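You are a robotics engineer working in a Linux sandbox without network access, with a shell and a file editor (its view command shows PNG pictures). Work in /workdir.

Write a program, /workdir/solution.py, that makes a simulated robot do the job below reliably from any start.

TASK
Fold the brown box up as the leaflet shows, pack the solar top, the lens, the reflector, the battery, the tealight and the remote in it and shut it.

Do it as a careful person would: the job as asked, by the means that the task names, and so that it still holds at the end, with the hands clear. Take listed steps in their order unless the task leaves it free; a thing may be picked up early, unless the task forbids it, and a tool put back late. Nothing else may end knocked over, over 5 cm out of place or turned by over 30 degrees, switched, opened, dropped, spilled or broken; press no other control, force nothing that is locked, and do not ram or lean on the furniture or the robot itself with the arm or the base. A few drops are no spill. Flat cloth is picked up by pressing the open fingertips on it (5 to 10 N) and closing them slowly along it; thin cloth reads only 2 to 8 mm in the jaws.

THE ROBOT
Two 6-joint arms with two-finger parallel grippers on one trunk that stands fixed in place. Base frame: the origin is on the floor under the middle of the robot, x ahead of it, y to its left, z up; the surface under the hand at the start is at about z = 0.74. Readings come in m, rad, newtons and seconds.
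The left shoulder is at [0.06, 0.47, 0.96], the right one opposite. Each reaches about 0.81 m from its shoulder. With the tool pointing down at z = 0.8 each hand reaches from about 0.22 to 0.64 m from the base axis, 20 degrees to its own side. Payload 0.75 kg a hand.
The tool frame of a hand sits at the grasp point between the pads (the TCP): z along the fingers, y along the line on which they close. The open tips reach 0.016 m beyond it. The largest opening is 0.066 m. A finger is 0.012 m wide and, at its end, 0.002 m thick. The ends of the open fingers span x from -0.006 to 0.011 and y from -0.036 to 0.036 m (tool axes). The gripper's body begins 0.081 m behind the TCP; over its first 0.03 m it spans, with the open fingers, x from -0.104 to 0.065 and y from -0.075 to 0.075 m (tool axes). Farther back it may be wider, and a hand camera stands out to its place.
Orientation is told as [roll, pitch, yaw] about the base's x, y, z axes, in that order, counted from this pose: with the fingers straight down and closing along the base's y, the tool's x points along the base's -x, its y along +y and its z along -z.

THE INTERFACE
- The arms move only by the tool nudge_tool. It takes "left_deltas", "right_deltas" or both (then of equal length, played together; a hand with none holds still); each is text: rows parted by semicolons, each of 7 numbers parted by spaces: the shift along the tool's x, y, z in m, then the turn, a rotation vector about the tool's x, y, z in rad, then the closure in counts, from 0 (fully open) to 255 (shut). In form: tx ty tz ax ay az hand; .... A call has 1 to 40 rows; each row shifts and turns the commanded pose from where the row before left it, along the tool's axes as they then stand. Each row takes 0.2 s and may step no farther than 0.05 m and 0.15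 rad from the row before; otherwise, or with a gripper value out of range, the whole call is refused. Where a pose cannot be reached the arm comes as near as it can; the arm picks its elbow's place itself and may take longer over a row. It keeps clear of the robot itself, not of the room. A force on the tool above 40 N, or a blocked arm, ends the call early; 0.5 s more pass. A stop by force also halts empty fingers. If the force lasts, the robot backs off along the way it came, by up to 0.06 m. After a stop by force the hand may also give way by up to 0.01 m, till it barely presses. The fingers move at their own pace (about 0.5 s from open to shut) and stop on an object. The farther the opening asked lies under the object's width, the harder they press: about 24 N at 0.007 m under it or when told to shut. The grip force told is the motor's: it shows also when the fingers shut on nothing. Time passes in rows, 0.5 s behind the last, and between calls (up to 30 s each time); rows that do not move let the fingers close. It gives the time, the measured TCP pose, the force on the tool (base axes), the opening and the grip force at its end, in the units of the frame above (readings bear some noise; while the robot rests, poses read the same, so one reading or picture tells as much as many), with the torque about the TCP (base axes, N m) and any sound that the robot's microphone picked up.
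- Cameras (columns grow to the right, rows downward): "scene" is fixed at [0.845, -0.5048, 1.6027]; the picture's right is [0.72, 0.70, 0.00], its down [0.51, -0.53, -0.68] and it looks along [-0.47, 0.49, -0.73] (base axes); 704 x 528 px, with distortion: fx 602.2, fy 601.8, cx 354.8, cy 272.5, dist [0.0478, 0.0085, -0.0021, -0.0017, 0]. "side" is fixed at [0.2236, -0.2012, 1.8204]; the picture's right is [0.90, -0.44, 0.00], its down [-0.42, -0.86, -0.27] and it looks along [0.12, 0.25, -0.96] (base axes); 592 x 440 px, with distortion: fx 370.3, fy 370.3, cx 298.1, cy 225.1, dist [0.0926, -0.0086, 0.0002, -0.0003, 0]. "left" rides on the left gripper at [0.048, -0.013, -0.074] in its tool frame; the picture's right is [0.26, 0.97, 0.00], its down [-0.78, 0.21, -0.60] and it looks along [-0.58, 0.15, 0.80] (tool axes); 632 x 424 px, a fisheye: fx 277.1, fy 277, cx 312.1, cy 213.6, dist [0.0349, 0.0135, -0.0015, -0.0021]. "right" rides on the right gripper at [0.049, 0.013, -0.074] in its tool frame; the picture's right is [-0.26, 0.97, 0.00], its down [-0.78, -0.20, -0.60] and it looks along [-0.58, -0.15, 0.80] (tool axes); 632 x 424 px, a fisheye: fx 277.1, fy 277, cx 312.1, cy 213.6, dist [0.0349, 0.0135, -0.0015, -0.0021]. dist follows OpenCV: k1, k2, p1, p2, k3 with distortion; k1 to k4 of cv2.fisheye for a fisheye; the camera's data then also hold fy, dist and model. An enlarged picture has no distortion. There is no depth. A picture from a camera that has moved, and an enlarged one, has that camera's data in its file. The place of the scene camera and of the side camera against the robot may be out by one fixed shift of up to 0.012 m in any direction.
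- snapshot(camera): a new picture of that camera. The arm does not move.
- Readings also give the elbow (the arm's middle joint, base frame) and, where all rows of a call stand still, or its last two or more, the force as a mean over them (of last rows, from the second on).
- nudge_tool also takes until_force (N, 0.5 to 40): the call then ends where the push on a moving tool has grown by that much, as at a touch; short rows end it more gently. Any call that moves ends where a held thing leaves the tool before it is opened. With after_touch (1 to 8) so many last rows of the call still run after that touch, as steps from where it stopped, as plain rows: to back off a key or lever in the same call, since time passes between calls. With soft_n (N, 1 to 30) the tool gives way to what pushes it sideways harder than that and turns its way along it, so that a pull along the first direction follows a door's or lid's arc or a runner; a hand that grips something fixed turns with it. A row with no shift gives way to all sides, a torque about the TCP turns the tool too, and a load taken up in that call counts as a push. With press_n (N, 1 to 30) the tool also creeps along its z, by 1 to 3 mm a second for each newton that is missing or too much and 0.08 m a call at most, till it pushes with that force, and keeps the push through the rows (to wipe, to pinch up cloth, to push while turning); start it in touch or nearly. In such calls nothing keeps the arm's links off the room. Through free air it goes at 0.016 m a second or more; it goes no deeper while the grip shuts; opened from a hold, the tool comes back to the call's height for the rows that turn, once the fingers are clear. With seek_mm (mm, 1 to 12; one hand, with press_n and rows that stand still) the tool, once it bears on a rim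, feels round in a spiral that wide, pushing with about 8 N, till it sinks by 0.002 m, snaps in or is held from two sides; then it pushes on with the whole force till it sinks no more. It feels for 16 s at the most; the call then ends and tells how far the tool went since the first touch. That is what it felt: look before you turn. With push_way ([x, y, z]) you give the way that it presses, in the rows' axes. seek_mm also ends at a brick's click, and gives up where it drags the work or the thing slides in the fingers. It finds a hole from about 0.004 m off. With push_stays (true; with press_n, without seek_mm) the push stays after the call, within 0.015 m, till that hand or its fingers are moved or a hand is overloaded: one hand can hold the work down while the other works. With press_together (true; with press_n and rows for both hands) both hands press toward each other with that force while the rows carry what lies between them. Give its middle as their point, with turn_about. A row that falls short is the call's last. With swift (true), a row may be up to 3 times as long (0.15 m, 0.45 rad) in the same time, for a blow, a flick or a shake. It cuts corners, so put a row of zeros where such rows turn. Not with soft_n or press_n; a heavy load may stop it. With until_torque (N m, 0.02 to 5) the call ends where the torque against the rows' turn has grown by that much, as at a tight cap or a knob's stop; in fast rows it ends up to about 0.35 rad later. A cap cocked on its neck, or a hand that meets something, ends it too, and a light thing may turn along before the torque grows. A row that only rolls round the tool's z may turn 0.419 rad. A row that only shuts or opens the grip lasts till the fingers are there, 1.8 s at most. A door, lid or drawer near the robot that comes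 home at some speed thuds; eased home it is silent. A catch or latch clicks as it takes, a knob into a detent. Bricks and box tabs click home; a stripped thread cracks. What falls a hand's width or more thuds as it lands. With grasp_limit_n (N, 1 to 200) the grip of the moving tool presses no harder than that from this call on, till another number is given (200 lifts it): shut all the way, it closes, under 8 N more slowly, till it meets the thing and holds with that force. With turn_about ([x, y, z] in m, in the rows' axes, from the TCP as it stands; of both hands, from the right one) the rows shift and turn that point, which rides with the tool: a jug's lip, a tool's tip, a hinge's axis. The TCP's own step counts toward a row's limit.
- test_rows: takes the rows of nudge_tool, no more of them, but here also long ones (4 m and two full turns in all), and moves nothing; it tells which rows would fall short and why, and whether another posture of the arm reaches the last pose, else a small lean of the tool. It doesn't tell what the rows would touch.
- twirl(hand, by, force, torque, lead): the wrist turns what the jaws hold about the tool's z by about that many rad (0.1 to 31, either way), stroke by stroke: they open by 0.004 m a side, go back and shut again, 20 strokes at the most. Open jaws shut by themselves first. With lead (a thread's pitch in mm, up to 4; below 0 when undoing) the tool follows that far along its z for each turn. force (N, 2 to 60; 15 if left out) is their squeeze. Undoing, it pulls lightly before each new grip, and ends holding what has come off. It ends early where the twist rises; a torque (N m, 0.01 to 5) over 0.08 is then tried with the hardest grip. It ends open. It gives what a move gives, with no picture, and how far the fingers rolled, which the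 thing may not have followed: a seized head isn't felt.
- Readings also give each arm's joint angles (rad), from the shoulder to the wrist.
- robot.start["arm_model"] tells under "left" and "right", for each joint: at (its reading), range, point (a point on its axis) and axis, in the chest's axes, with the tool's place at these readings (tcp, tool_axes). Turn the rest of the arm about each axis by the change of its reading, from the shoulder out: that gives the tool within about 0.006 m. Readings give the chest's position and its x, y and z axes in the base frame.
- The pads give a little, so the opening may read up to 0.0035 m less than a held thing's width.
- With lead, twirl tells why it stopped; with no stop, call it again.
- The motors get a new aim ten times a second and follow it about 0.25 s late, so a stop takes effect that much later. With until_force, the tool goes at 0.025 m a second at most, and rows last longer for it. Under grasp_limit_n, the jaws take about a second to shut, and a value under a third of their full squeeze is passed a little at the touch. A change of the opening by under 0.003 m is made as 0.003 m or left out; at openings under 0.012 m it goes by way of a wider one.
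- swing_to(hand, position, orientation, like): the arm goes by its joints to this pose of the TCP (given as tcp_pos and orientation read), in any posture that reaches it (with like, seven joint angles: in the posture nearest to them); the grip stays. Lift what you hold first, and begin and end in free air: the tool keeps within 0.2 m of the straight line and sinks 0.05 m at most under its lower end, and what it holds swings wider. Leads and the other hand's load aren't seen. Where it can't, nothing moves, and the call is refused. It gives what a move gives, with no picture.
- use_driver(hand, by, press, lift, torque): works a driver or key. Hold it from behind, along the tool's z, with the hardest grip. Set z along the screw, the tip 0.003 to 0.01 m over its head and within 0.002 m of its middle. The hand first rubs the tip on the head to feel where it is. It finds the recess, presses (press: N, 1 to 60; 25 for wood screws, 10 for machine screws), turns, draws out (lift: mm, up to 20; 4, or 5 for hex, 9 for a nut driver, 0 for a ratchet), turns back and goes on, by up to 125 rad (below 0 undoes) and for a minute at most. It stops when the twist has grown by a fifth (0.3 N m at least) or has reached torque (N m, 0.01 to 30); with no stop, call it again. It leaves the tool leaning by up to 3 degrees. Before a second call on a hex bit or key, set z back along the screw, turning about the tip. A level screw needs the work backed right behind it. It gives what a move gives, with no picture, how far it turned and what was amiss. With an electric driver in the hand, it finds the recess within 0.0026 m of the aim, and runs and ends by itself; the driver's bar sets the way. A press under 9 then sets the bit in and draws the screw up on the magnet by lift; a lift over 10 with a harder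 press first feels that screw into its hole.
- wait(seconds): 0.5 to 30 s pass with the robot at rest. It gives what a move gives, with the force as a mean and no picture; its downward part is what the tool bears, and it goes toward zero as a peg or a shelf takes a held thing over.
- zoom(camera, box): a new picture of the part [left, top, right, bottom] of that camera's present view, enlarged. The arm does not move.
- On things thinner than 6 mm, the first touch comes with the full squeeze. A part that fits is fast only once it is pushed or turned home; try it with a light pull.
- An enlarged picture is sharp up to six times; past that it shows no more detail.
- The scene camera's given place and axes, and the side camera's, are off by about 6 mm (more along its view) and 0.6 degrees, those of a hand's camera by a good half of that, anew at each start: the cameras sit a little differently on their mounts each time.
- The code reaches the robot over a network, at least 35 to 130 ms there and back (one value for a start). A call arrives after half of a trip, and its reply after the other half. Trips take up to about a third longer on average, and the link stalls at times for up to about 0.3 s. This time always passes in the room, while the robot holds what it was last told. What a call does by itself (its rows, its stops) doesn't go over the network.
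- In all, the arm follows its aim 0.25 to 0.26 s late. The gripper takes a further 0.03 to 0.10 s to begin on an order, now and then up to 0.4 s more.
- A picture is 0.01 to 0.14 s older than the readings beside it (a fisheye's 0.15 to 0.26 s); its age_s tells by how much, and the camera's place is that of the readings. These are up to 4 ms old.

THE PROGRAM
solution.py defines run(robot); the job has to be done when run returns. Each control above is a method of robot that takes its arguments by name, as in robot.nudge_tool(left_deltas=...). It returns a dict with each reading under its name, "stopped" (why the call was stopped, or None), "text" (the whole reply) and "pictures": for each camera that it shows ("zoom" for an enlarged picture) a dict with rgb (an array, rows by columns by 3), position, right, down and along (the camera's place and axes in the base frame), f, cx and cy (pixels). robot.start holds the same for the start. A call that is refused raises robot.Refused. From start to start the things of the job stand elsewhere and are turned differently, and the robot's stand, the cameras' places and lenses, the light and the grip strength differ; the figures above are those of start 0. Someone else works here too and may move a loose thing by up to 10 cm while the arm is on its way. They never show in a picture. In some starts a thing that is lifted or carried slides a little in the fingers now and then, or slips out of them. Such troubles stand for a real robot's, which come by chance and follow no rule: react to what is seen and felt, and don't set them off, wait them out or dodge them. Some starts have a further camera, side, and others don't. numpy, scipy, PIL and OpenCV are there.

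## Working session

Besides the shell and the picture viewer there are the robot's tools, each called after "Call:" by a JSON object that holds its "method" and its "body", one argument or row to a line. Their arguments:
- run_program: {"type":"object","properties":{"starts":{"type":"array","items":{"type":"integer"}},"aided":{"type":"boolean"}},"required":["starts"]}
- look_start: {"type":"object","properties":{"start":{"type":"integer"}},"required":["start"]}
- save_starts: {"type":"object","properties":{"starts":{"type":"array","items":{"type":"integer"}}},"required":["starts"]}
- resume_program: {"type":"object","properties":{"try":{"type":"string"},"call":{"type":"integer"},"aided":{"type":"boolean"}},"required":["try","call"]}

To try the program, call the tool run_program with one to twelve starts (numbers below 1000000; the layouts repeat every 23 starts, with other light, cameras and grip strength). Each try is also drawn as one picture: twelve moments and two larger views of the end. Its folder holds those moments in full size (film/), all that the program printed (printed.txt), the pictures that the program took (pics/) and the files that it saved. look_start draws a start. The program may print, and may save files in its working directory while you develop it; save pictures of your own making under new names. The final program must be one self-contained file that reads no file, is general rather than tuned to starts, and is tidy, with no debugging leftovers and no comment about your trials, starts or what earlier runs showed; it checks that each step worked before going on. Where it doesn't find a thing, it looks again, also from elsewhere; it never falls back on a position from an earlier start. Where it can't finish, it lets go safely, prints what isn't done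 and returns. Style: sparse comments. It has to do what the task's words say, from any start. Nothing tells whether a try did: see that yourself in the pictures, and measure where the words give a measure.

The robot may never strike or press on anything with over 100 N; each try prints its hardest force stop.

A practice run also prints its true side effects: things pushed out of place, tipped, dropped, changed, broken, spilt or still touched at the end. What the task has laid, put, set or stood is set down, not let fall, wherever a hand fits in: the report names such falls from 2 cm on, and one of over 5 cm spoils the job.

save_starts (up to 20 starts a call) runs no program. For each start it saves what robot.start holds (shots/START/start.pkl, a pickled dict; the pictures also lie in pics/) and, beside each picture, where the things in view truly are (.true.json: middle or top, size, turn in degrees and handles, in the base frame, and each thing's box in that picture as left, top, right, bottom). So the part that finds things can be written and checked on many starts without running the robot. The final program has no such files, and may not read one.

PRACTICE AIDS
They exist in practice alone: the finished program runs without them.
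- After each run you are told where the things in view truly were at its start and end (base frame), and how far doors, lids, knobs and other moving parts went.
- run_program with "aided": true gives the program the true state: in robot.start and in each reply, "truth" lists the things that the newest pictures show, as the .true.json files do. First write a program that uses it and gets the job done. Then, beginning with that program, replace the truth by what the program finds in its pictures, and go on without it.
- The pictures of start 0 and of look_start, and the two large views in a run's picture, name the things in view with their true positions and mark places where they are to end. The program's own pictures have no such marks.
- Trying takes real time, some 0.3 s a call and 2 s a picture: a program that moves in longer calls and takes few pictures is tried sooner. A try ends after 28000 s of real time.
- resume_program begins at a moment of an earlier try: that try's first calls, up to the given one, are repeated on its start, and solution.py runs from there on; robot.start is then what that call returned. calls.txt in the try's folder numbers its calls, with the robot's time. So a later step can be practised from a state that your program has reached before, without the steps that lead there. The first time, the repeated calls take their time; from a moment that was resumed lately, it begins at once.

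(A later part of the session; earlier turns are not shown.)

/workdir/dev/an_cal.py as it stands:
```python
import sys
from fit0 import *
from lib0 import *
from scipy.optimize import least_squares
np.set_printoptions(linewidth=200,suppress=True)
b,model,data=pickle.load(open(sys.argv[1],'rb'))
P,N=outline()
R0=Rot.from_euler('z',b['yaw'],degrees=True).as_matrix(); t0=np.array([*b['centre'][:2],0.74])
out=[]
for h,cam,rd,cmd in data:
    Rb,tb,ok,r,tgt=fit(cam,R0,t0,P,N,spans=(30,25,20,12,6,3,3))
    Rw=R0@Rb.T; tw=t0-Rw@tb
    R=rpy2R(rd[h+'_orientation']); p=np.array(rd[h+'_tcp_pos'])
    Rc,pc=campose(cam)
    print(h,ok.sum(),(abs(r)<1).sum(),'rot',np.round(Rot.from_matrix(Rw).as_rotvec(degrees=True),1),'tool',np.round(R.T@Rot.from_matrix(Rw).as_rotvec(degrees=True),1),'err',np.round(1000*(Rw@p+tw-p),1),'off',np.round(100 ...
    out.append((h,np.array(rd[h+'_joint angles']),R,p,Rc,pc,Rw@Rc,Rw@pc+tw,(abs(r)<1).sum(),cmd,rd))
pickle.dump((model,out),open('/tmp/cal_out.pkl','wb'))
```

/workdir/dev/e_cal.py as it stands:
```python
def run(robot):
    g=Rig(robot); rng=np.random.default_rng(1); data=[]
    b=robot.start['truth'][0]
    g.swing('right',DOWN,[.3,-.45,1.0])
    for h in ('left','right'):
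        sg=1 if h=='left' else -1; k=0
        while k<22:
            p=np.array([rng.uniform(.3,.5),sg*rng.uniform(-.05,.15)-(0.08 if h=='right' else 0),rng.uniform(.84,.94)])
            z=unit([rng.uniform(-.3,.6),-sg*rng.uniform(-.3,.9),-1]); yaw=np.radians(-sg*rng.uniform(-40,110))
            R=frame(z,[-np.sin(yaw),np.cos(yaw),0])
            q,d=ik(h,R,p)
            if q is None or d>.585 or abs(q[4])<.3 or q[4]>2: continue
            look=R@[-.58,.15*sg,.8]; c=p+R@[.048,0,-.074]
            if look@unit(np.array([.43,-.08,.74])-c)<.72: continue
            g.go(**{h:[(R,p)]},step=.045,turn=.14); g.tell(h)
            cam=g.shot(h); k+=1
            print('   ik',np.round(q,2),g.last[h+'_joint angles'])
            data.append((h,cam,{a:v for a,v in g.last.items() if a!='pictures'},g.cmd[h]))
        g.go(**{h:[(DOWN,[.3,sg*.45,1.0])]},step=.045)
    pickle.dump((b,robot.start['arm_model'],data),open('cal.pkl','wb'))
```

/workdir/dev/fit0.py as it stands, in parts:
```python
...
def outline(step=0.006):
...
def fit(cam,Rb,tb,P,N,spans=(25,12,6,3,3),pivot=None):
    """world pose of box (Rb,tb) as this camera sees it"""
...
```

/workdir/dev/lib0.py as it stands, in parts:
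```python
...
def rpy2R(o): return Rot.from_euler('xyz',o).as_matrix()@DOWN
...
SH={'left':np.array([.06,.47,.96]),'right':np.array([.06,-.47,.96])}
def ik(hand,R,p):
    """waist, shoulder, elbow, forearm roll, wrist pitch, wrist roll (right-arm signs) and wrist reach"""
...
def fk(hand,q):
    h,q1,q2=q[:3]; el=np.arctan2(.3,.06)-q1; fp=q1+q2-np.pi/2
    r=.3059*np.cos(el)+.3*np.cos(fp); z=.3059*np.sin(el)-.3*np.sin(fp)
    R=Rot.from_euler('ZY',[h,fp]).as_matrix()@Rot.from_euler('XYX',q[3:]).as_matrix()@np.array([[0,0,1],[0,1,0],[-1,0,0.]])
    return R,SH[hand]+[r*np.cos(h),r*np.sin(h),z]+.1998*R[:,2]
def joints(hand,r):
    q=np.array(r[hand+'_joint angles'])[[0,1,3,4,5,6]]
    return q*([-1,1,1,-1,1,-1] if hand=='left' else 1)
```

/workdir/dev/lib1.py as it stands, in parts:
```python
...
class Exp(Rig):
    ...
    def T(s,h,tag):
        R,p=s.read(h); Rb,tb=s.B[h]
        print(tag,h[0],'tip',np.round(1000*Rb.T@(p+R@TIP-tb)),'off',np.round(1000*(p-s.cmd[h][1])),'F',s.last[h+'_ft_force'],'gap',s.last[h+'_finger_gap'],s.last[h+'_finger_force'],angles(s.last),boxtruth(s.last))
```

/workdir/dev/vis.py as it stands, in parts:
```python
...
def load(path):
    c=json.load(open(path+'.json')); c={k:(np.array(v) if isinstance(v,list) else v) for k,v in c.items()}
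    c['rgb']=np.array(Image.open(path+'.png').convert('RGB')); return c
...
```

```bash
cd /workdir/dev; cat > an7.py <<'E'
import sys
from fit0 import *
from lib0 import *
np.set_printoptions(linewidth=200,suppress=True,precision=1)
P,N=outline()
for run in ('013_start7','013_start12'):
    b,log=pickle.load(open(f'../runs/{run}/cal.pkl','rb'))
    R0=Rot.from_euler('z',b['yaw'],degrees=True).as_matrix(); t0=np.array([*b['centre'][:2],0.74])
    for h in SH:
        L=[l for l in log if l[0]==h]; print(run,h)
        Q=np.array([l[1] for l in L]); M=np.array([l[3] for l in L]); dq=np.diff(Q,axis=0,prepend=Q[:1])
        for j in range(6):
            s=slice(37,None); el=np.arctan2(.3,.06)-Q[s,1]; fp=Q[s,1]+Q[s,2]-np.pi/2
            tz=np.array([fk(h,q)[0][:,2] for q in Q[s]]); hr=np.hypot(tz[:,0],tz[:,1])
            d=np.sign(dq[s,j]); gv=[0*el,np.cos(el)*.306+.3*np.cos(fp)*.6,.3*np.cos(fp),0*el,hr,0*el][j]
            A=np.stack([np.ones(len(d)),d,gv-gv.mean(),d*(gv-gv.mean())],1); y=1000*(M-Q)[s,j]
            x=np.linalg.lstsq(A,y,rcond=None)[0]; print('  joint',j,'mrad: const,dir,grav,dir*grav',x,'rms',np.std(y-A@x).round(1))
        for k,j in enumerate((0,3,4,5)):
            row=[];ref=None
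            for l in L[9*k:9*k+8]:
                cam=l[6]; Rb,tb,ok,r,tgt=fit(cam,R0,t0,P,N,spans=(30,25,20,12,6,3,3))
                Rw=R0@Rb.T; tw=t0-Rw@tb; R,p=l[4]
                e=np.r_[Rw@p+tw-p,Rot.from_matrix(Rw).as_rotvec()]
                J=np.array([np.r_[fk(h,l[3]+1e-5*v)[1]-fk(h,l[3])[1],Rot.from_matrix(fk(h,l[3]+1e-5*v)[0]@fk(h,l[3])[0].T).as_rotvec()]/1e-5 for v in np.eye(6)]).T
                W=np.array([1,1,1,.15,.15,.15]); d=np.linalg.solve(J.T@(J*W[:,None]**2)+1e-5*np.eye(6),J.T@(e*W**2))
                row.append(d*1000)
            row=np.array(row); print('  play j',j,row[:,j],'others sd',row.std(0))
E
python3 an7.py
```

```text
013_start7 left
  joint 0 mrad: const,dir,grav,dir*grav [ 1.5 -1.9  0.   0. ] rms 2.0
  joint 1 mrad: const,dir,grav,dir*grav [ 24.7 -15.3  63.9 -35.8] rms 2.7
  joint 2 mrad: const,dir,grav,dir*grav [  4.1  -6.4 147.7  27.8] rms 3.8
  joint 3 mrad: const,dir,grav,dir*grav [-1.6 -2.3  0.   0. ] rms 4.9
  joint 4 mrad: const,dir,grav,dir*grav [ 0.7 -4.1  8.7  1.5] rms 3.3
  joint 5 mrad: const,dir,grav,dir*grav [ 3.7 -3.3  0.   0. ] rms 5.1
  play j 0 [ 15.8  19.2  21.1  23.5  24.4 -11.4  54.9  11.2] others sd [17.1  1.3  2.5  4.3  1.3  6.8]
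  play j 3 [-51.2 -35.  -34.8 -31.4 -29.2 -69.7   1.3 -47.4] others sd [ 0.6  0.5  1.3 19.2  1.6  5.5]
  play j 4 [63.5 68.7 67.7 75.1 67.3 33.9 84.5 53.4] others sd [ 1.3  1.2  2.8  2.  14.2  1.6]
  play j 5 [27.7 37.9 40.2 38.8 41.9 18.3 68.4 34. ] others sd [ 0.3  0.4  1.3  2.1  2.3 13.5]
013_start7 right
  joint 0 mrad: const,dir,grav,dir*grav [-0.9 -2.9  0.   0. ] rms 2.7
  joint 1 mrad: const,dir,grav,dir*grav [ 18.  -12.4  63.8 -32.4] rms 2.3
  joint 2 mrad: const,dir,grav,dir*grav [ 8.8 -7.4 20.8 -1.1] rms 4.0
  joint 3 mrad: const,dir,grav,dir*grav [-2.  -2.5  0.   0. ] rms 6.3
  joint 4 mrad: const,dir,grav,dir*grav [-1.1 -4.   2.2 -6.4] rms 3.1
  joint 5 mrad: const,dir,grav,dir*grav [-2.  -1.2  0.   0. ] rms 8.0
  play j 0 [  7.1  11.   12.1  12.3  13.2 -17.4  30.8   3.1] others sd [12.5  0.5  0.9  2.3  1.1  2.8]
  play j 3 [ 0.3  0.9 -3.3 -0.3 -4.9 -8.2 27.9 -6.7] others sd [ 0.8  0.3  0.8 10.8  0.8  5.7]
  play j 4 [-10.3  -5.9  -2.5  -0.5  -1.3 -37.1   4.7 -11.1] others sd [ 0.7  1.   1.5  4.2 12.   5.1]
  play j 5 [10.3 31.  30.4 34.1 30.7 -1.3 54.2 29.6] others sd [ 0.6  0.6  1.1  5.6  1.6 15.5]
013_start12 left
  joint 0 mrad: const,dir,grav,dir*grav [ 1.6 -1.7  0.   0. ] rms 2.3
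  joint 1 mrad: const,dir,grav,dir*grav [ 24.5 -14.3  75.3 -32.2] rms 3.6
  joint 2 mrad: const,dir,grav,dir*grav [  3.7  -8.1  40.7 -91.6] rms 5.2
  joint 3 mrad: const,dir,grav,dir*grav [-2.4 -2.3  0.   0. ] rms 6.2
  joint 4 mrad: const,dir,grav,dir*grav [ 1.  -3.2 12.   2.8] rms 3.4
  joint 5 mrad: const,dir,grav,dir*grav [ 3.9 -3.8  0.   0. ] rms 6.3
  play j 0 [ -9.1  -4.7  -4.7  -5.4  -3.3 -25.4  14.6  -6.5] others sd [10.1  0.5  1.   2.3  1.3  2.7]
  play j 3 [-1.8  4.5 10.2  8.5  4.5 -8.4 15.2  2.7] others sd [1.5 2.9 5.6 6.8 4.8 5. ]
  play j 4 [-13.9  -7.8  -6.7 -11.4 -13.8 -26.9   6.9 -16.8] others sd [1.6 0.6 1.3 2.8 9.  3.2]
  play j 5 [-63.9 -64.4 -61.4 -63.6 -61.2 -70.4 -47.4 -73.1] others sd [0.6 2.7 5.3 1.3 4.  7.2]
013_start12 right
  joint 0 mrad: const,dir,grav,dir*grav [-1.4 -1.1  0.   0. ] rms 2.0
  joint 1 mrad: const,dir,grav,dir*grav [ 17.6 -12.2  48.9 -39.8] rms 2.9
  joint 2 mrad: const,dir,grav,dir*grav [  9.1  -7.3 -17.6  38. ] rms 4.7
  joint 3 mrad: const,dir,grav,dir*grav [-1.3 -2.8  0.   0. ] rms 6.9
  joint 4 mrad: const,dir,grav,dir*grav [-1.6 -3.3  6.4 -1.5] rms 4.5
  joint 5 mrad: const,dir,grav,dir*grav [-3.5 -1.9  0.   0. ] rms 8.1
  play j 0 [-20.7 -19.9 -17.6 -17.2 -16.4 -33.5  -4.1 -22.6] others sd [7.6 0.8 3.5 3.  5.4 2.3]
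  play j 3 [61.2 70.7 72.5 79.3 69.3 56.7 81.4 69.8] others sd [0.6 0.2 0.5 7.7 0.8 4.6]
  play j 4 [-31.  -28.9 -31.  -36.  -45.4 -39.2 -27.5 -37.4] others sd [0.9 0.8 5.5 2.7 5.6 3.9]
  play j 5 [-38.1 -36.6 -43.7 -46.7 -46.4 -42.8 -31.5 -40.7] others sd [1.  0.4 0.7 2.7 1.1 4.9]
```

```bash
cd /workdir/dev
sed -e "s/g.go(\*\*{h:\[(R,p)\]},step=.045,turn=.14); g.tell(h)/g.go(**{h:[(R,p)]},step=.03,turn=.1); g.last=robot.wait(seconds=1.0)/" -e "/print('   ik'/d" -e "s/k<22/k<18/" -e "s/uniform(-40,110)/uniform(-60,140)/" e_cal.py > e_cal2.py; cat lib0.py e_cal2.py > ../solution.py
```

```text
(no output)
```

Call:
{"method": "run_program", "body": {
  "starts": [7],
  "aided": true
}}

```text
start 7: the program ran to its end; ended at 172 s after 111 calls; force stops 0; side effects: none; picture: runs/014_start7/film.png
truly, at the start (base frame, m): brown box middle [0.462, -0.051, 0.741], turned -179.0 degrees; solar top middle [0.328, 0.237, 0.75], turned 12.0 degrees; brown box inside top [0.462, -0.053, 0.743], turned -179.0 degrees; lens middle [0.311, 0.319, 0.751], turned 13.0 degrees; reflector middle [0.423, 0.219, 0.752], turned 0.0 degrees; battery middle [0.46, 0.361, 0.748], turned 7.0 degrees; tealight middle [0.532, 0.234, 0.753], turned 45.0 degrees; remote middle [0.632, 0.242, 0.748], turned 14.0 degrees; brown box right front ear middle [0.332, 0.079, 0.741], turned to -0.0 degrees (shut 90.0, open 0.0); brown box right side middle [0.335, -0.054, 0.741], turned to 0.0 degrees (shut 90.0, open 0.0); brown box inner wall middle [0.458, 0.138, 0.741], turned to 0.0 degrees (shut 90.0, open 0.0); brown box wall top middle [0.459, 0.11, 0.741], turned to -0.0 degrees (shut 90.0, open 0.0); brown box front wall middle [0.459, 0.081, 0.741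], turned to -0.0 degrees (shut 90.0, open 0.0); brown box right back ear middle [0.337, -0.185, 0.741], turned to 0.0 degrees (shut 90.0, open 0.0); brown box left front ear middle [0.586, 0.084, 0.741], turned to -0.0 degrees (shut 90.0, open 0.0); brown box back wall middle [0.464, -0.184, 0.741], turned to -0.0 degrees (shut 90.0, open 0.0)
truly, at the end (base frame, m): brown box middle [0.462, -0.051, 0.741], turned -179.0 degrees; solar top middle [0.328, 0.237, 0.75], turned 12.0 degrees; brown box inside top [0.462, -0.053, 0.743], turned -179.0 degrees; lens middle [0.311, 0.319, 0.751], turned 13.0 degrees; reflector middle [0.423, 0.219, 0.752], turned 0.0 degrees; battery middle [0.46, 0.361, 0.748], turned 7.0 degrees; tealight middle [0.532, 0.234, 0.753], turned 45.0 degrees; remote middle [0.632, 0.242, 0.748], turned 14.0 degrees; brown box right lid wing middle [0.35, -0.316, 0.741], turned to 0.0 degrees (shut 90.0, open 0.0); brown box lid flap middle [0.469, -0.433, 0.741], turned to 0.0 degrees (shut 90.0, open 0.0); brown box lid middle [0.467, -0.311, 0.741], turned to 0.0 degrees (shut 90.0, open 0.0); stock carton middle [0.485, 0.645, 0.765], turned -91.0 degrees; brown box right back ear middle [0.337, -0.185, 0.741], turned to 0.0 degrees (shut 90.0, open 0.0); brown box back wall middle [0.464, -0.184, 0.741], turned to -0.0 degrees (shut 90.0, open 0.0); brown box left lid wing middle [0.584, -0.312, 0.741], turned to 0.0 degrees (shut 90.0, open 0.0); brown box inner wall middle [0.458, 0.138, 0.741], turned to 0.0 degrees (shut 90.0, open 0.0)
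truly, parts that move: brown box right front ear turns from 90 (shut) to 0 (open) degrees: -0 at the start, -0 to -0 on the way, -0 at the end; brown box right side turns from 90 (shut) to 0 (open) degrees: 0 at the start, 0 to 0 on the way, 0 at the end; brown box inner wall turns from 90 (shut) to 0 (open) degrees: 0 at the start, 0 to 0 on the way, 0 at the end; brown box wall top turns from 90 (shut) to 0 (open) degrees: -0 at the start, -0 to -0 on the way, -0 at the end; brown box front wall turns from 90 (shut) to 0 (open) degrees: -0 at the start, -0 to -0 on the way, -0 at the end; brown box right back ear turns from 90 (shut) to 0 (open) degrees: 0 at the start, 0 to 0 on the way, 0 at the end; brown box left front ear turns from 90 (shut) to 0 (open) degrees: -0 at the start, -0 to -0 on the way, -0 at the end; brown box back wall turns from 90 (shut) to 0 (open) degrees: -0 at the start, -0 to -0 on the way, -0 at the end
```

```bash
cd /workdir/dev; python3 an_cal.py ../runs/014_start7/cal.pkl > /tmp/o.txt; python3 an_cal2.py | grep -v '^\[ *-\?[0-9]' 
```

```text
left ['off'] rms [3.23 3.06 1.49 0.42 0.54 0.39]
left ['off', 'eye'] rms [1.57 2.01 1.11 0.39 0.36 0.35]
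left ['off', 'eye', 'base'] rms [1.09 0.78 0.88 0.13 0.25 0.08]
left ['off', 'grav', 'eye', 'base'] rms [1.03 0.79 0.86 0.15 0.25 0.07]
left ['off', 'sg', 'eye', 'base'] rms [1.08 0.77 0.88 0.14 0.25 0.07]
left ['off', 'dir', 'eye', 'base'] rms [1.02 0.76 0.85 0.15 0.26 0.08]
left ['off', 'dir', 'grav', 'sg', 'eye', 'base'] rms [0.96 0.73 0.81 0.16 0.26 0.07]
[[-0.1   0.04 -0.34  0.03  1.81  0.24]
 [ 0.   -0.02  0.46 -0.04 -0.   -0.02]
 [ 0.    0.01 -0.11 -0.14 -0.12 -0.19]
 [-0.03 -0.04 -0.   -0.01 -0.05  0.03]
 [-1.18  0.16  1.5   0.47 -1.61 -0.03]
 [ 3.62  0.27  0.93  0.42  0.37  0.02]]
right ['off'] rms [1.74 2.12 1.83 0.53 0.25 0.08]
right ['off', 'eye'] rms [1.15 1.55 1.29 0.59 0.19 0.09]
right ['off', 'eye', 'base'] rms [0.95 1.42 1.35 0.52 0.2  0.11]
right ['off', 'grav', 'eye', 'base'] rms [0.9  1.35 1.3  0.52 0.22 0.11]
right ['off', 'sg', 'eye', 'base'] rms [0.94 1.39 1.35 0.52 0.21 0.12]
right ['off', 'dir', 'eye', 'base'] rms [0.88 1.36 1.22 0.53 0.18 0.12]
right ['off', 'dir', 'grav', 'sg', 'eye', 'base'] rms [0.85 1.32 1.22 0.53 0.2  0.12]
[[ 0.13 -0.41  0.13 -0.45 -0.14  0.86]
 [ 0.    0.03  0.09  0.01 -0.29 -0.01]
 [ 0.   -0.14  0.04 -0.05 -0.09 -0.08]
 [-0.05  0.05 -0.01 -0.01 -0.02  0.05]
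 [-0.66  0.7  -0.9  -0.4   0.27  0.1 ]
 [ 0.34  0.73 -1.48  0.51  1.    0.02]]
```

```bash
cd /workdir/dev
cat > an8.py <<'E'
from lib0 import *
np.set_printoptions(linewidth=200,suppress=True,precision=1)
b,m,data=pickle.load(open('../runs/014_start7/cal.pkl','rb'))
def torque(h,q):
    R,p=fk(h,q); el=np.arctan2(.3,.06)-q[1]; fp=q[1]+q[2]-np.pi/2
    e=np.array([np.cos(q[0]),np.sin(q[0]),0]); t=R[:,2]@e
    return np.cos(el),np.cos(fp),t
for h in SH:
    D=[d for d in data if d[0]==h]; prev=None; rows=[]
    for _,cam,rd,cmd in D:
        q=ik(h,*cmd)[0]; qm=ik(h,rpy2R(rd[h+'_orientation']),np.array(rd[h+'_tcp_pos']))[0]
        if prev is not None:
            R=prev[0]@Rot.from_rotvec(Rot.from_matrix(prev[0].T@cmd[0]).as_rotvec()*.85).as_matrix(); qq=ik(h,R,prev[1]+.85*(cmd[1]-prev[1]))[0]
            print(h,1000*(qm-q),1000*(q-qq),np.round(torque(h,q),2)*100,rd[h+'_mean force'])
        prev=cmd
E
python3 an8.py
```

```text
left [-1.4 26.8 -7.6 11.1  6.9 -9.3] [-53.9 -46.4  65.2  60.8 -52.1 147.9] [70. 97. 20.] [10.96, -14.86, -1.36]
left [ 6.  -2.4 -2.4  3.6  5.1  6.2] [ -6.7  12.3   1.8  76.  -55.  -89.6] [72. 94. 50.] [1.81, -2.08, 3.62]
left [-3.6 16.2 -4.  11.4 -0.9 -5.5] [ 24.1 -16.5  51.8 -85.3  44.6  43. ] [58. 87. 17.] [6.6, -8.39, -4.25]
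left [-0.8  1.6 -3.5 12.1  2.2 -5.9] [  -7.2   52.5 -113.5   73.1   47.2  -96.4] [75. 99. 32.] [-9.74, 12.74, -1.57]
left [ 4.1 19.2 -4.1  5.6  2.3 -0.1] [-35.2 -39.   81.9  76.    9.4 -44.7] [49. 89. 12.] [6.06, -10.81, -2.38]
left [ 4.2 -4.6  4.7 11.8  9.  -3.6] [ -19.6   26.    -3.5   49.7 -125.9 -237.4] [57. 89. 66.] [-3.93, 9.2, 1.6]
left [-1.4 -2.4  0.6 14.7  9.6 -3.6] [  7.4  16.5 -19.7 -36.3  10.9 -65.3] [66. 90. 62.] [-6.8, 10.35, 0.21]
left [ 5.  18.9  2.6  5.1 -5.5 -3.2] [-21.7 -10.5  30.6  87.6  74.5  32.7] [58. 92. 11.] [4.5, -8.21, -4.08]
left [-1.3 -2.  -5.  10.6  8.  -6.3] [  83.    40.4  -16.4 -176.5   17.6   21.7] [67. 93. 20.] [-7.91, 4.11, 0.64]
left [ 2.3 17.3 -3.3  3.5  1.8 -3. ] [ -83.4  -19.    62.8  216.9  -86.3 -123.5] [44. 79. 51.] [6.85, -9.78, -3.98]
left [ -3.    2.4  -1.3  14.4   1.5 -11.9] [  16.7  106.6 -199.1  -17.   119.     8.3] [83. 97. 38.] [-11.78, 12.41, 0.09]
left [ -0.8  27.5 -10.9   2.6   3.9  -0.5] [ 22.3 -42.8  46.6  17.   29.5 -39.5] [60. 94. 17.] [11.21, -9.85, -3.41]
left [ 2.6 -6.3  9.6  3.4 -2.  -6.2] [-47.   58.  -84.5  18.7  44.5  53. ] [80. 97.  6.] [-7.9, 13.65, -0.27]
left [  1.6  27.6 -10.4   2.5  12.8   2.4] [  77.5  -12.5   16.8 -108.4  -65.6  322. ] [62. 93. 49.] [11.93, -9.34, -2.35]
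left [ 0.3 -1.2 -6.8 -3.1 11.  11.3] [-69.6  24.3  -9.5  62.4  39.2 -63.8] [64. 86. 31.] [-2.57, 6.32, 1.55]
left [ 1.1 -5.4  7.7  3.3 -2.4 -5.8] [ 51.8  35.4 -77.  -59.4  92.1  41. ] [72. 96. 10.] [-10.17, 9.48, -0.6]
left [  5.5  17.5 -10.   10.7  12.9   0.6] [  -7.8  -72.4   99.2  -18.9  -73.6 -270.2] [34. 86. 29.] [9.4, -7.04, -2.28]
right [-2.8 29.6  6.  -1.3  2.1 -1. ] [  25.    -0.3  -11.9 -130.5   42.4   27. ] [50. 79. 17.] [3.64, 2.84, -5.45]
right [-3.  26.9 11.4 -1.9  1.4  0.5] [  14.5    3.   -12.1  103.5   -3.  -141.4] [45. 82. 43.] [1.71, 1.48, -3.89]
right [ 0.7  6.7 12.8 -4.2 -1.7 -2.9] [-55.6  44.  -74.1  -2.3  64.1 173.6] [62. 90. 19.] [-10.29, -4.19, 0.56]
right [ -7.5  17.5  -4.1  21.2  14.7 -23.2] [  78.3  -79.3  118.2 -206.5  -90.8   55.6] [11. 77. 46.] [7.62, 6.42, -2.3]
right [-5.2 -1.  21.4  7.6 -5.9  4.1] [  43.8   98.5 -162.5  -34.4  132.1 -148.1] [61. 94. -1.] [-5.15, -11.06, -0.74]
right [ 1.1 25.8 -1.1  7.8  6.  -2.2] [ -1.8  -0.5  42.7 -71.3 -38.  486.9] [50. 79. 20.] [4.85, 8.07, -3.65]
right [-0.   4.8 14.5 -0.5  0.7  1.5] [ -74.6   30.6  -32.1  223.7   40.1 -156.3] [50. 82. 55.] [-7.71, -2.5, 2.42]
right [-3.9  2.8 10.5  7.6  0.  -4.3] [ 102.1   46.3  -44.5 -109.3   96.8   20.9] [57. 83. 13.] [-5.12, -8.99, 0.88]
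right [ 0.3 27.8  8.8  2.1  8.3 -7.5] [ -3.9 -10.   -1.7  20.4 -46.2 112.8] [51. 90. 46.] [3.01, 4.5, -4.99]
right [-5.6 24.4 -0.4 15.3  0.  -9.1] [ 16.4  -0.7  24.1 -72.1  25.7  57.5] [47. 83. 28.] [6.31, 9.99, -4.05]
right [-1.8 22.4  2.4  3.8  8.4  4.6] [  1.3  -3.5  14.5  -0.6 -24.5 -23.2] [44. 79. 36.] [5.92, 10.08, -3.77]
right [-1.7 10.3  6.4 -2.9  2.8  9.7] [ -57.3  121.4 -201.4   43.   173.9  -33.3] [82. 95. -4.] [-13.64, -7.71, 0.47]
right [-5.9 41.5 -3.1  2.4  7.   4.9] [  38.3  -79.3  134.6  -78.9 -104.7 -415.8] [ 84.  96. -34.] [16.58, 13.25, -3.53]
right [-2.3 29.3 -0.8  6.1  6.1 -3.1] [  54.6  -64.5   86.3  -77.5 -107.1  298.7] [43. 87. 25.] [8.87, 9.16, -2.48]
right [-6.4  2.8  1.4 -2.8  8.8 -7.1] [  24.7    5.    60.3  203.7 -104.1  143.1] [59. 76. 39.] [1.52, 0.63, 4.19]
right [-3.2 28.9  2.2  1.3  5.2  2. ] [  18.9  -89.1   96.7 -121.5  -98.4 -364.9] [52. 94. -1.] [9.99, 9.94, -1.3]
right [-2.1 18.6  6.5  1.3  0.  -0.6] [ 31.    6.2  16.1 -45.5 -66.9 205. ] [51. 88. 31.] [6.59, 7.89, -0.99]
```

```bash
cd /workdir; ls dev runs; wc -l dev/*.py
```

```text
dev:
an7.py
an8.py
an_cal.py
an_cal2.py
e1.py
e2.py
e3.py
e4.py
e5.py
e6.py
e7.py
e_cal.py
e_cal2.py
e_fing.py
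fit0.py
geo0.py
lib0.py
lib1.py
vis.py

runs:
003_start2
004_start13
005_start7
006_start19
007_start7
008_start7
009_start7
010_start4
011_start7
012_start7
013_start12
013_start7
014_start7
   27 dev/an7.py
   15 dev/an8.py
   17 dev/an_cal.py
   41 dev/an_cal2.py
   11 dev/e1.py
   20 dev/e2.py
   16 dev/e3.py
   15 dev/e4.py
   22 dev/e5.py
   22 dev/e6.py
   23 dev/e7.py
   20 dev/e_cal.py
   19 dev/e_cal2.py
   22 dev/e_fing.py
   69 dev/fit0.py
   19 dev/geo0.py
   67 dev/lib0.py
   86 dev/lib1.py
   29 dev/vis.py
  560 total
```

```bash
cd /workdir/dev; cat lib0.py lib1.py
```

```text
import numpy as np, cv2, json, pickle, time
from scipy.spatial.transform import Rotation as Rot, Slerp
TABLE=0.74
DOWN=np.diag([-1.,1.,-1.])
def unit(v):
    v=np.asarray(v,float); return v/np.linalg.norm(v)
def rot(axis,deg): return Rot.from_rotvec(unit(axis)*np.radians(deg)).as_matrix()
def frame(z,y):
    z=unit(z); y=unit(np.asarray(y,float)-np.dot(y,z)*z); return np.array([np.cross(y,z),y,z]).T
def rpy2R(o): return Rot.from_euler('xyz',o).as_matrix()@DOWN
def R2rpy(R): return Rot.from_matrix(R@DOWN.T).as_euler('xyz')
SH={'left':np.array([.06,.47,.96]),'right':np.array([.06,-.47,.96])}
def ik(hand,R,p):
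    """waist, shoulder, elbow, forearm roll, wrist pitch, wrist roll (right-arm signs) and wrist reach"""
    w=p-0.1998*R[:,2]-SH[hand]; h=np.arctan2(w[1],w[0]); r=np.hypot(w[0],w[1]); d=np.linalg.norm(w)
    a,b=.3059,.3
    if d>a+b-1e-4: return None,d
    el=np.arctan2(w[2],r)+np.arccos((a*a+d*d-b*b)/(2*a*d)); q1=np.arctan2(.3,.06)-el
    fp=-np.arctan2(w[2]-a*np.sin(el),r-a*np.cos(el)); q2=fp+np.pi/2-q1
    F=Rot.from_euler('ZY',[h,fp]).as_matrix()
    M=F.T@R@np.array([[0,0,-1],[0,1,0],[1,0,0.]])
    return np.array([h,q1,q2,*Rot.from_matrix(M).as_euler('XYX')]),d
class Rig:
    def __init__(s,robot):
        s.r=robot; s.last=robot.start
        s.cmd={h:s.read(h) for h in SH}; s.grip={h:0 if robot.start[h+'_finger_gap']>.06 else 255 for h in SH}
    def read(s,h): return rpy2R(s.last[h+'_orientation']),np.array(s.last[h+'_tcp_pos'])
    def swing(s,h,R,p):
        s.last=s.r.swing_to(hand=h,position=[float(x) for x in p],orientation=[float(x) for x in R2rpy(R)]); s.cmd[h]=(R,np.array(p,float))
    def steps(s,h,way,step,turn):
        out=[]; R0,p0=s.cmd[h]; g0=s.grip[h]
        for w in way:
            R1,p1=w[0],np.array(w[1],float); g1=w[2] if len(w)>2 else g0
            rv=Rot.from_matrix(R0.T@R1).as_rotvec()
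            n=max(1,int(np.ceil(max(np.linalg.norm(p1-p0)/step,np.linalg.norm(rv)/turn)-1e-6)))
            for t in np.arange(1,n+1)/n: out.append((R0@Rot.from_rotvec(rv*t).as_matrix(),p0+t*(p1-p0),g0+t*(g1-g0)))
            R0,p0,g0=R1,p1,g1
        return out
    def go(s,step=.03,turn=.12,opts={},**ways):
        st={h:s.steps(h,w,step,turn) for h,w in ways.items()}; n=max(map(len,st.values()))
        for h in st: st[h]+=[st[h][-1]]*(n-len(st[h]))
        for i in range(0,n,40):
            kw={}
            for h in st:
                R0,p0=s.cmd[h]; rows=[]
                for R,p,g in st[h][i:i+40]:
                    rows.append(' '.join(f'{v:.6f}' for v in [*(R0.T@(p-p0)),*Rot.from_matrix(R0.T@R).as_rotvec()])+f' {int(round(g))}'); R0,p0=R,p
                kw[h+'_deltas']=';'.join(rows); s.cmd[h]=(R0,p0); s.grip[h]=g
            s.last=s.r.nudge_tool(**kw,**opts)
            if s.last['stopped']:
                print('STOP',s.last['stopped'])
                for h in st: s.cmd[h]=s.read(h)
                return False
        return True
    def shot(s,c):
        r=s.r.snapshot(camera=c); s.truth={t['name']:t for t in r.get('truth',[])}; return r['pictures'][c]
    def tell(s,h,tag=''):
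        R,p=s.read(h); Rc,pc=s.cmd[h]
        print(tag,h,'p',np.round(p,4),'off',np.round(1000*(p-pc),1),np.round(Rot.from_matrix(R@Rc.T).as_rotvec(degrees=True),1),'F',s.last[h+'_ft_force'],'gap',s.last[h+'_finger_gap'],s.last[h+'_finger_force'])
def fk(hand,q):
    h,q1,q2=q[:3]; el=np.arctan2(.3,.06)-q1; fp=q1+q2-np.pi/2
    r=.3059*np.cos(el)+.3*np.cos(fp); z=.3059*np.sin(el)-.3*np.sin(fp)
    R=Rot.from_euler('ZY',[h,fp]).as_matrix()@Rot.from_euler('XYX',q[3:]).as_matrix()@np.array([[0,0,1],[0,1,0],[-1,0,0.]])
    return R,SH[hand]+[r*np.cos(h),r*np.sin(h),z]+.1998*R[:,2]
def joints(hand,r):
    q=np.array(r[hand+'_joint angles'])[[0,1,3,4,5,6]]
    return q*([-1,1,1,-1,1,-1] if hand=='left' else 1)
from scipy.ndimage import map_coordinates
def project(cam,P):
    P=np.asarray(P,float)-np.asarray(cam['position'])
    X=P@np.asarray(cam['right']);Y=P@np.asarray(cam['down']);Z=P@np.asarray(cam['along'])
    m=cam.get('model'); f=cam['f']; fy=cam.get('fy',f)
    if m=='fisheye':
        r=np.hypot(X,Y)+1e-12; th=np.arctan2(r,Z); k=cam['dist']
        td=th*(1+k[0]*th**2+k[1]*th**4+k[2]*th**6+k[3]*th**8)
        x=X/r*td;y=Y/r*td
    else:
        x=X/Z;y=Y/Z
        if m=='radial':
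            k1,k2,p1,p2,k3=cam['dist']; r2=x*x+y*y; g=1+k1*r2+k2*r2**2+k3*r2**3
            x,y=x*g+2*p1*x*y+p2*(r2+2*x*x), y*g+p1*(r2+2*y*y)+2*p2*x*y
    return np.stack([f*x+cam['cx'],fy*y+cam['cy']],-1)
HALF=[(0,-.2135),(.039,-.2135),(.040,-.2165),(.071,-.2165),(.073,-.2135),(.0945,-.2135),(.098,-.1615),(.1045,-.161),(.140,-.161),(.150,-.141),(.150,-.104),(.1515,-.103),(.1515,.103),(.150,.104),(.150,.141),(.140,.161),(.1045,.161),(.098,.164),(.106,.1665),(.113,.1715),(.122,.182),(.131,.195),(.139,.210),(.139,.337),(.098,.353),(.097,.3605),(.091,.3605),(.080,.403),(0,.403)]
def outline(step=0.006):
    poly=np.array(HALF+[(-x,y) for x,y in HALF[-2:0:-1]])
    P=[];N=[]
    for a,b in zip(poly,np.roll(poly,-1,0)):
        L=np.linalg.norm(b-a)
        if L<0.009: continue
        d=(b-a)/L; n=max(1,int(L/step))
        for t in (np.arange(n)+.5)/n:
            P.append([*(a+t*(b-a)),0.003]);N.append([d[1],-d[0],0])
    return np.array(P),np.array(N)
def cardness(rgb):
    f=rgb.astype(np.float32)
    return f[...,0]-f[...,2]
def fit(cam,Rb,tb,P,N,spans=(25,12,6,3,3),pivot=None):
    """world pose of box (Rb,tb) as this camera sees it"""
    C=cv2.GaussianBlur(cardness(cam['rgb']),(0,0),0.7); G=cam['rgb'].astype(np.float32).mean(2)
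    H,W=C.shape
    for L in spans:
        X=P@Rb.T+tb; uv=project(cam,X)
        T=np.cross([0,0,1],N)@Rb.T
        t=project(cam,X+1e-4*T)-uv; t/=np.linalg.norm(t,axis=1)[:,None]
        n=np.stack([t[:,1],-t[:,0]],1); o=project(cam,X+1e-4*N@Rb.T)-uv; n*=np.sign((n*o).sum(1))[:,None]
        s=np.arange(-L-4,L+4.01,0.5)
        q=uv[:,None]+s[None,:,None]*n[:,None]
        prof=map_coordinates(C,[q[...,1],q[...,0]],order=1,mode='nearest'); g=map_coordinates(G,[q[...,1],q[...,0]],order=1,mode='nearest')
        sc=prof[:,6:-10]-prof[:,10:-6]
        sc=sc*(g[:,16:]>0.6*g[:,:-16])
        k=np.clip(sc.argmax(1),1,sc.shape[1]-2); i=np.arange(len(k))
        a,b,c=sc[i,k-1],sc[i,k],sc[i,k+1]
        d=s[8+k]+0.5*np.clip(0.5*(a-c)/np.minimum(a-2*b+c,-1e-6),-1,1)
        ok=(b>12)&(uv[:,0]>4)&(uv[:,0]<W-5)&(uv[:,1]>4)&(uv[:,1]<H-5)
        tgt=uv+d[:,None]*n
        for it in range(5):
            X=P[ok]@Rb.T+tb; u=project(cam,X); r=((u-tgt[ok])*n[ok]).sum(1)
            J=[]
            c0=cam['position']
            for j in range(6):
                e=np.eye(3)[j%3]*1e-5
                dX=e if j<3 else np.cross(e,X-c0)
                J.append(((project(cam,X+dX)-u)*n[ok]).sum(1)/1e-5)
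            J=np.array(J).T; w=1/(1+(r/(max(L/6,0.5)))**2)
            dx=-np.linalg.solve(J.T@(J*w[:,None])+np.diag([1e4]*3+[3e2]*3)*(L/10)**2*0.1,J.T@(w*r))
            dR=Rot.from_rotvec(dx[3:]).as_matrix(); Rb=dR@Rb; tb=dR@(tb-c0)+c0+dx[:3]
    return Rb,tb,ok,r,tgt
def campose(cam): return np.array([cam['right'],cam['down'],cam['along']]).T, np.array(cam['position'])

TIP=np.array([.005,0,.016])
def angles(r):
    return {t['name'][10:].replace('right','R').replace('left','L'):round(t['now']) for t in r.get('truth',[]) if 'now' in t and abs(t['now'])>.5}
def boxtruth(r):
    for t in r.get('truth',[]):
        if t['name']=='brown box': return t['centre'],t['yaw'],t['tilt']
class Exp(Rig):
    def __init__(s,robot):
        super().__init__(robot); s.B={}
        if 'pictures' not in robot.start or 'truth' not in robot.start or not boxtruth(robot.start): s.last=robot.wait(seconds=.5)
        s.sync()
    def sync(s):
        r=s.r.snapshot(camera='side'); c,yaw,_=boxtruth(r)
        for h in SH: s.B[h]=(rot([0,0,1],yaw),np.array([c[0],c[1],.74]))
    def locate(s,h,P=None):
        P,N=outline() if P is None else P
        cam=s.shot(h); Rb,tb,ok,r,_=fit(cam,*s.B[h],P,N,spans=(30,20,12,6,3,3)); s.B[h]=(Rb,tb)
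        R,p=s.read(h); print('  loc',h,(abs(r)<1).sum(),'tip in box',np.round(1000*Rb.T@(p+R@TIP-tb),1))
    def W(s,h,R,tip,*g,point=TIP):
        Rb,tb=s.B[h]; R=Rb@R
        return (R,Rb@np.array(tip)+tb-R@point,*g)
    def T(s,h,tag):
        R,p=s.read(h); Rb,tb=s.B[h]
        print(tag,h[0],'tip',np.round(1000*Rb.T@(p+R@TIP-tb)),'off',np.round(1000*(p-s.cmd[h][1])),'F',s.last[h+'_ft_force'],'gap',s.last[h+'_finger_gap'],s.last[h+'_finger_force'],angles(s.last),boxtruth(s.last))
```

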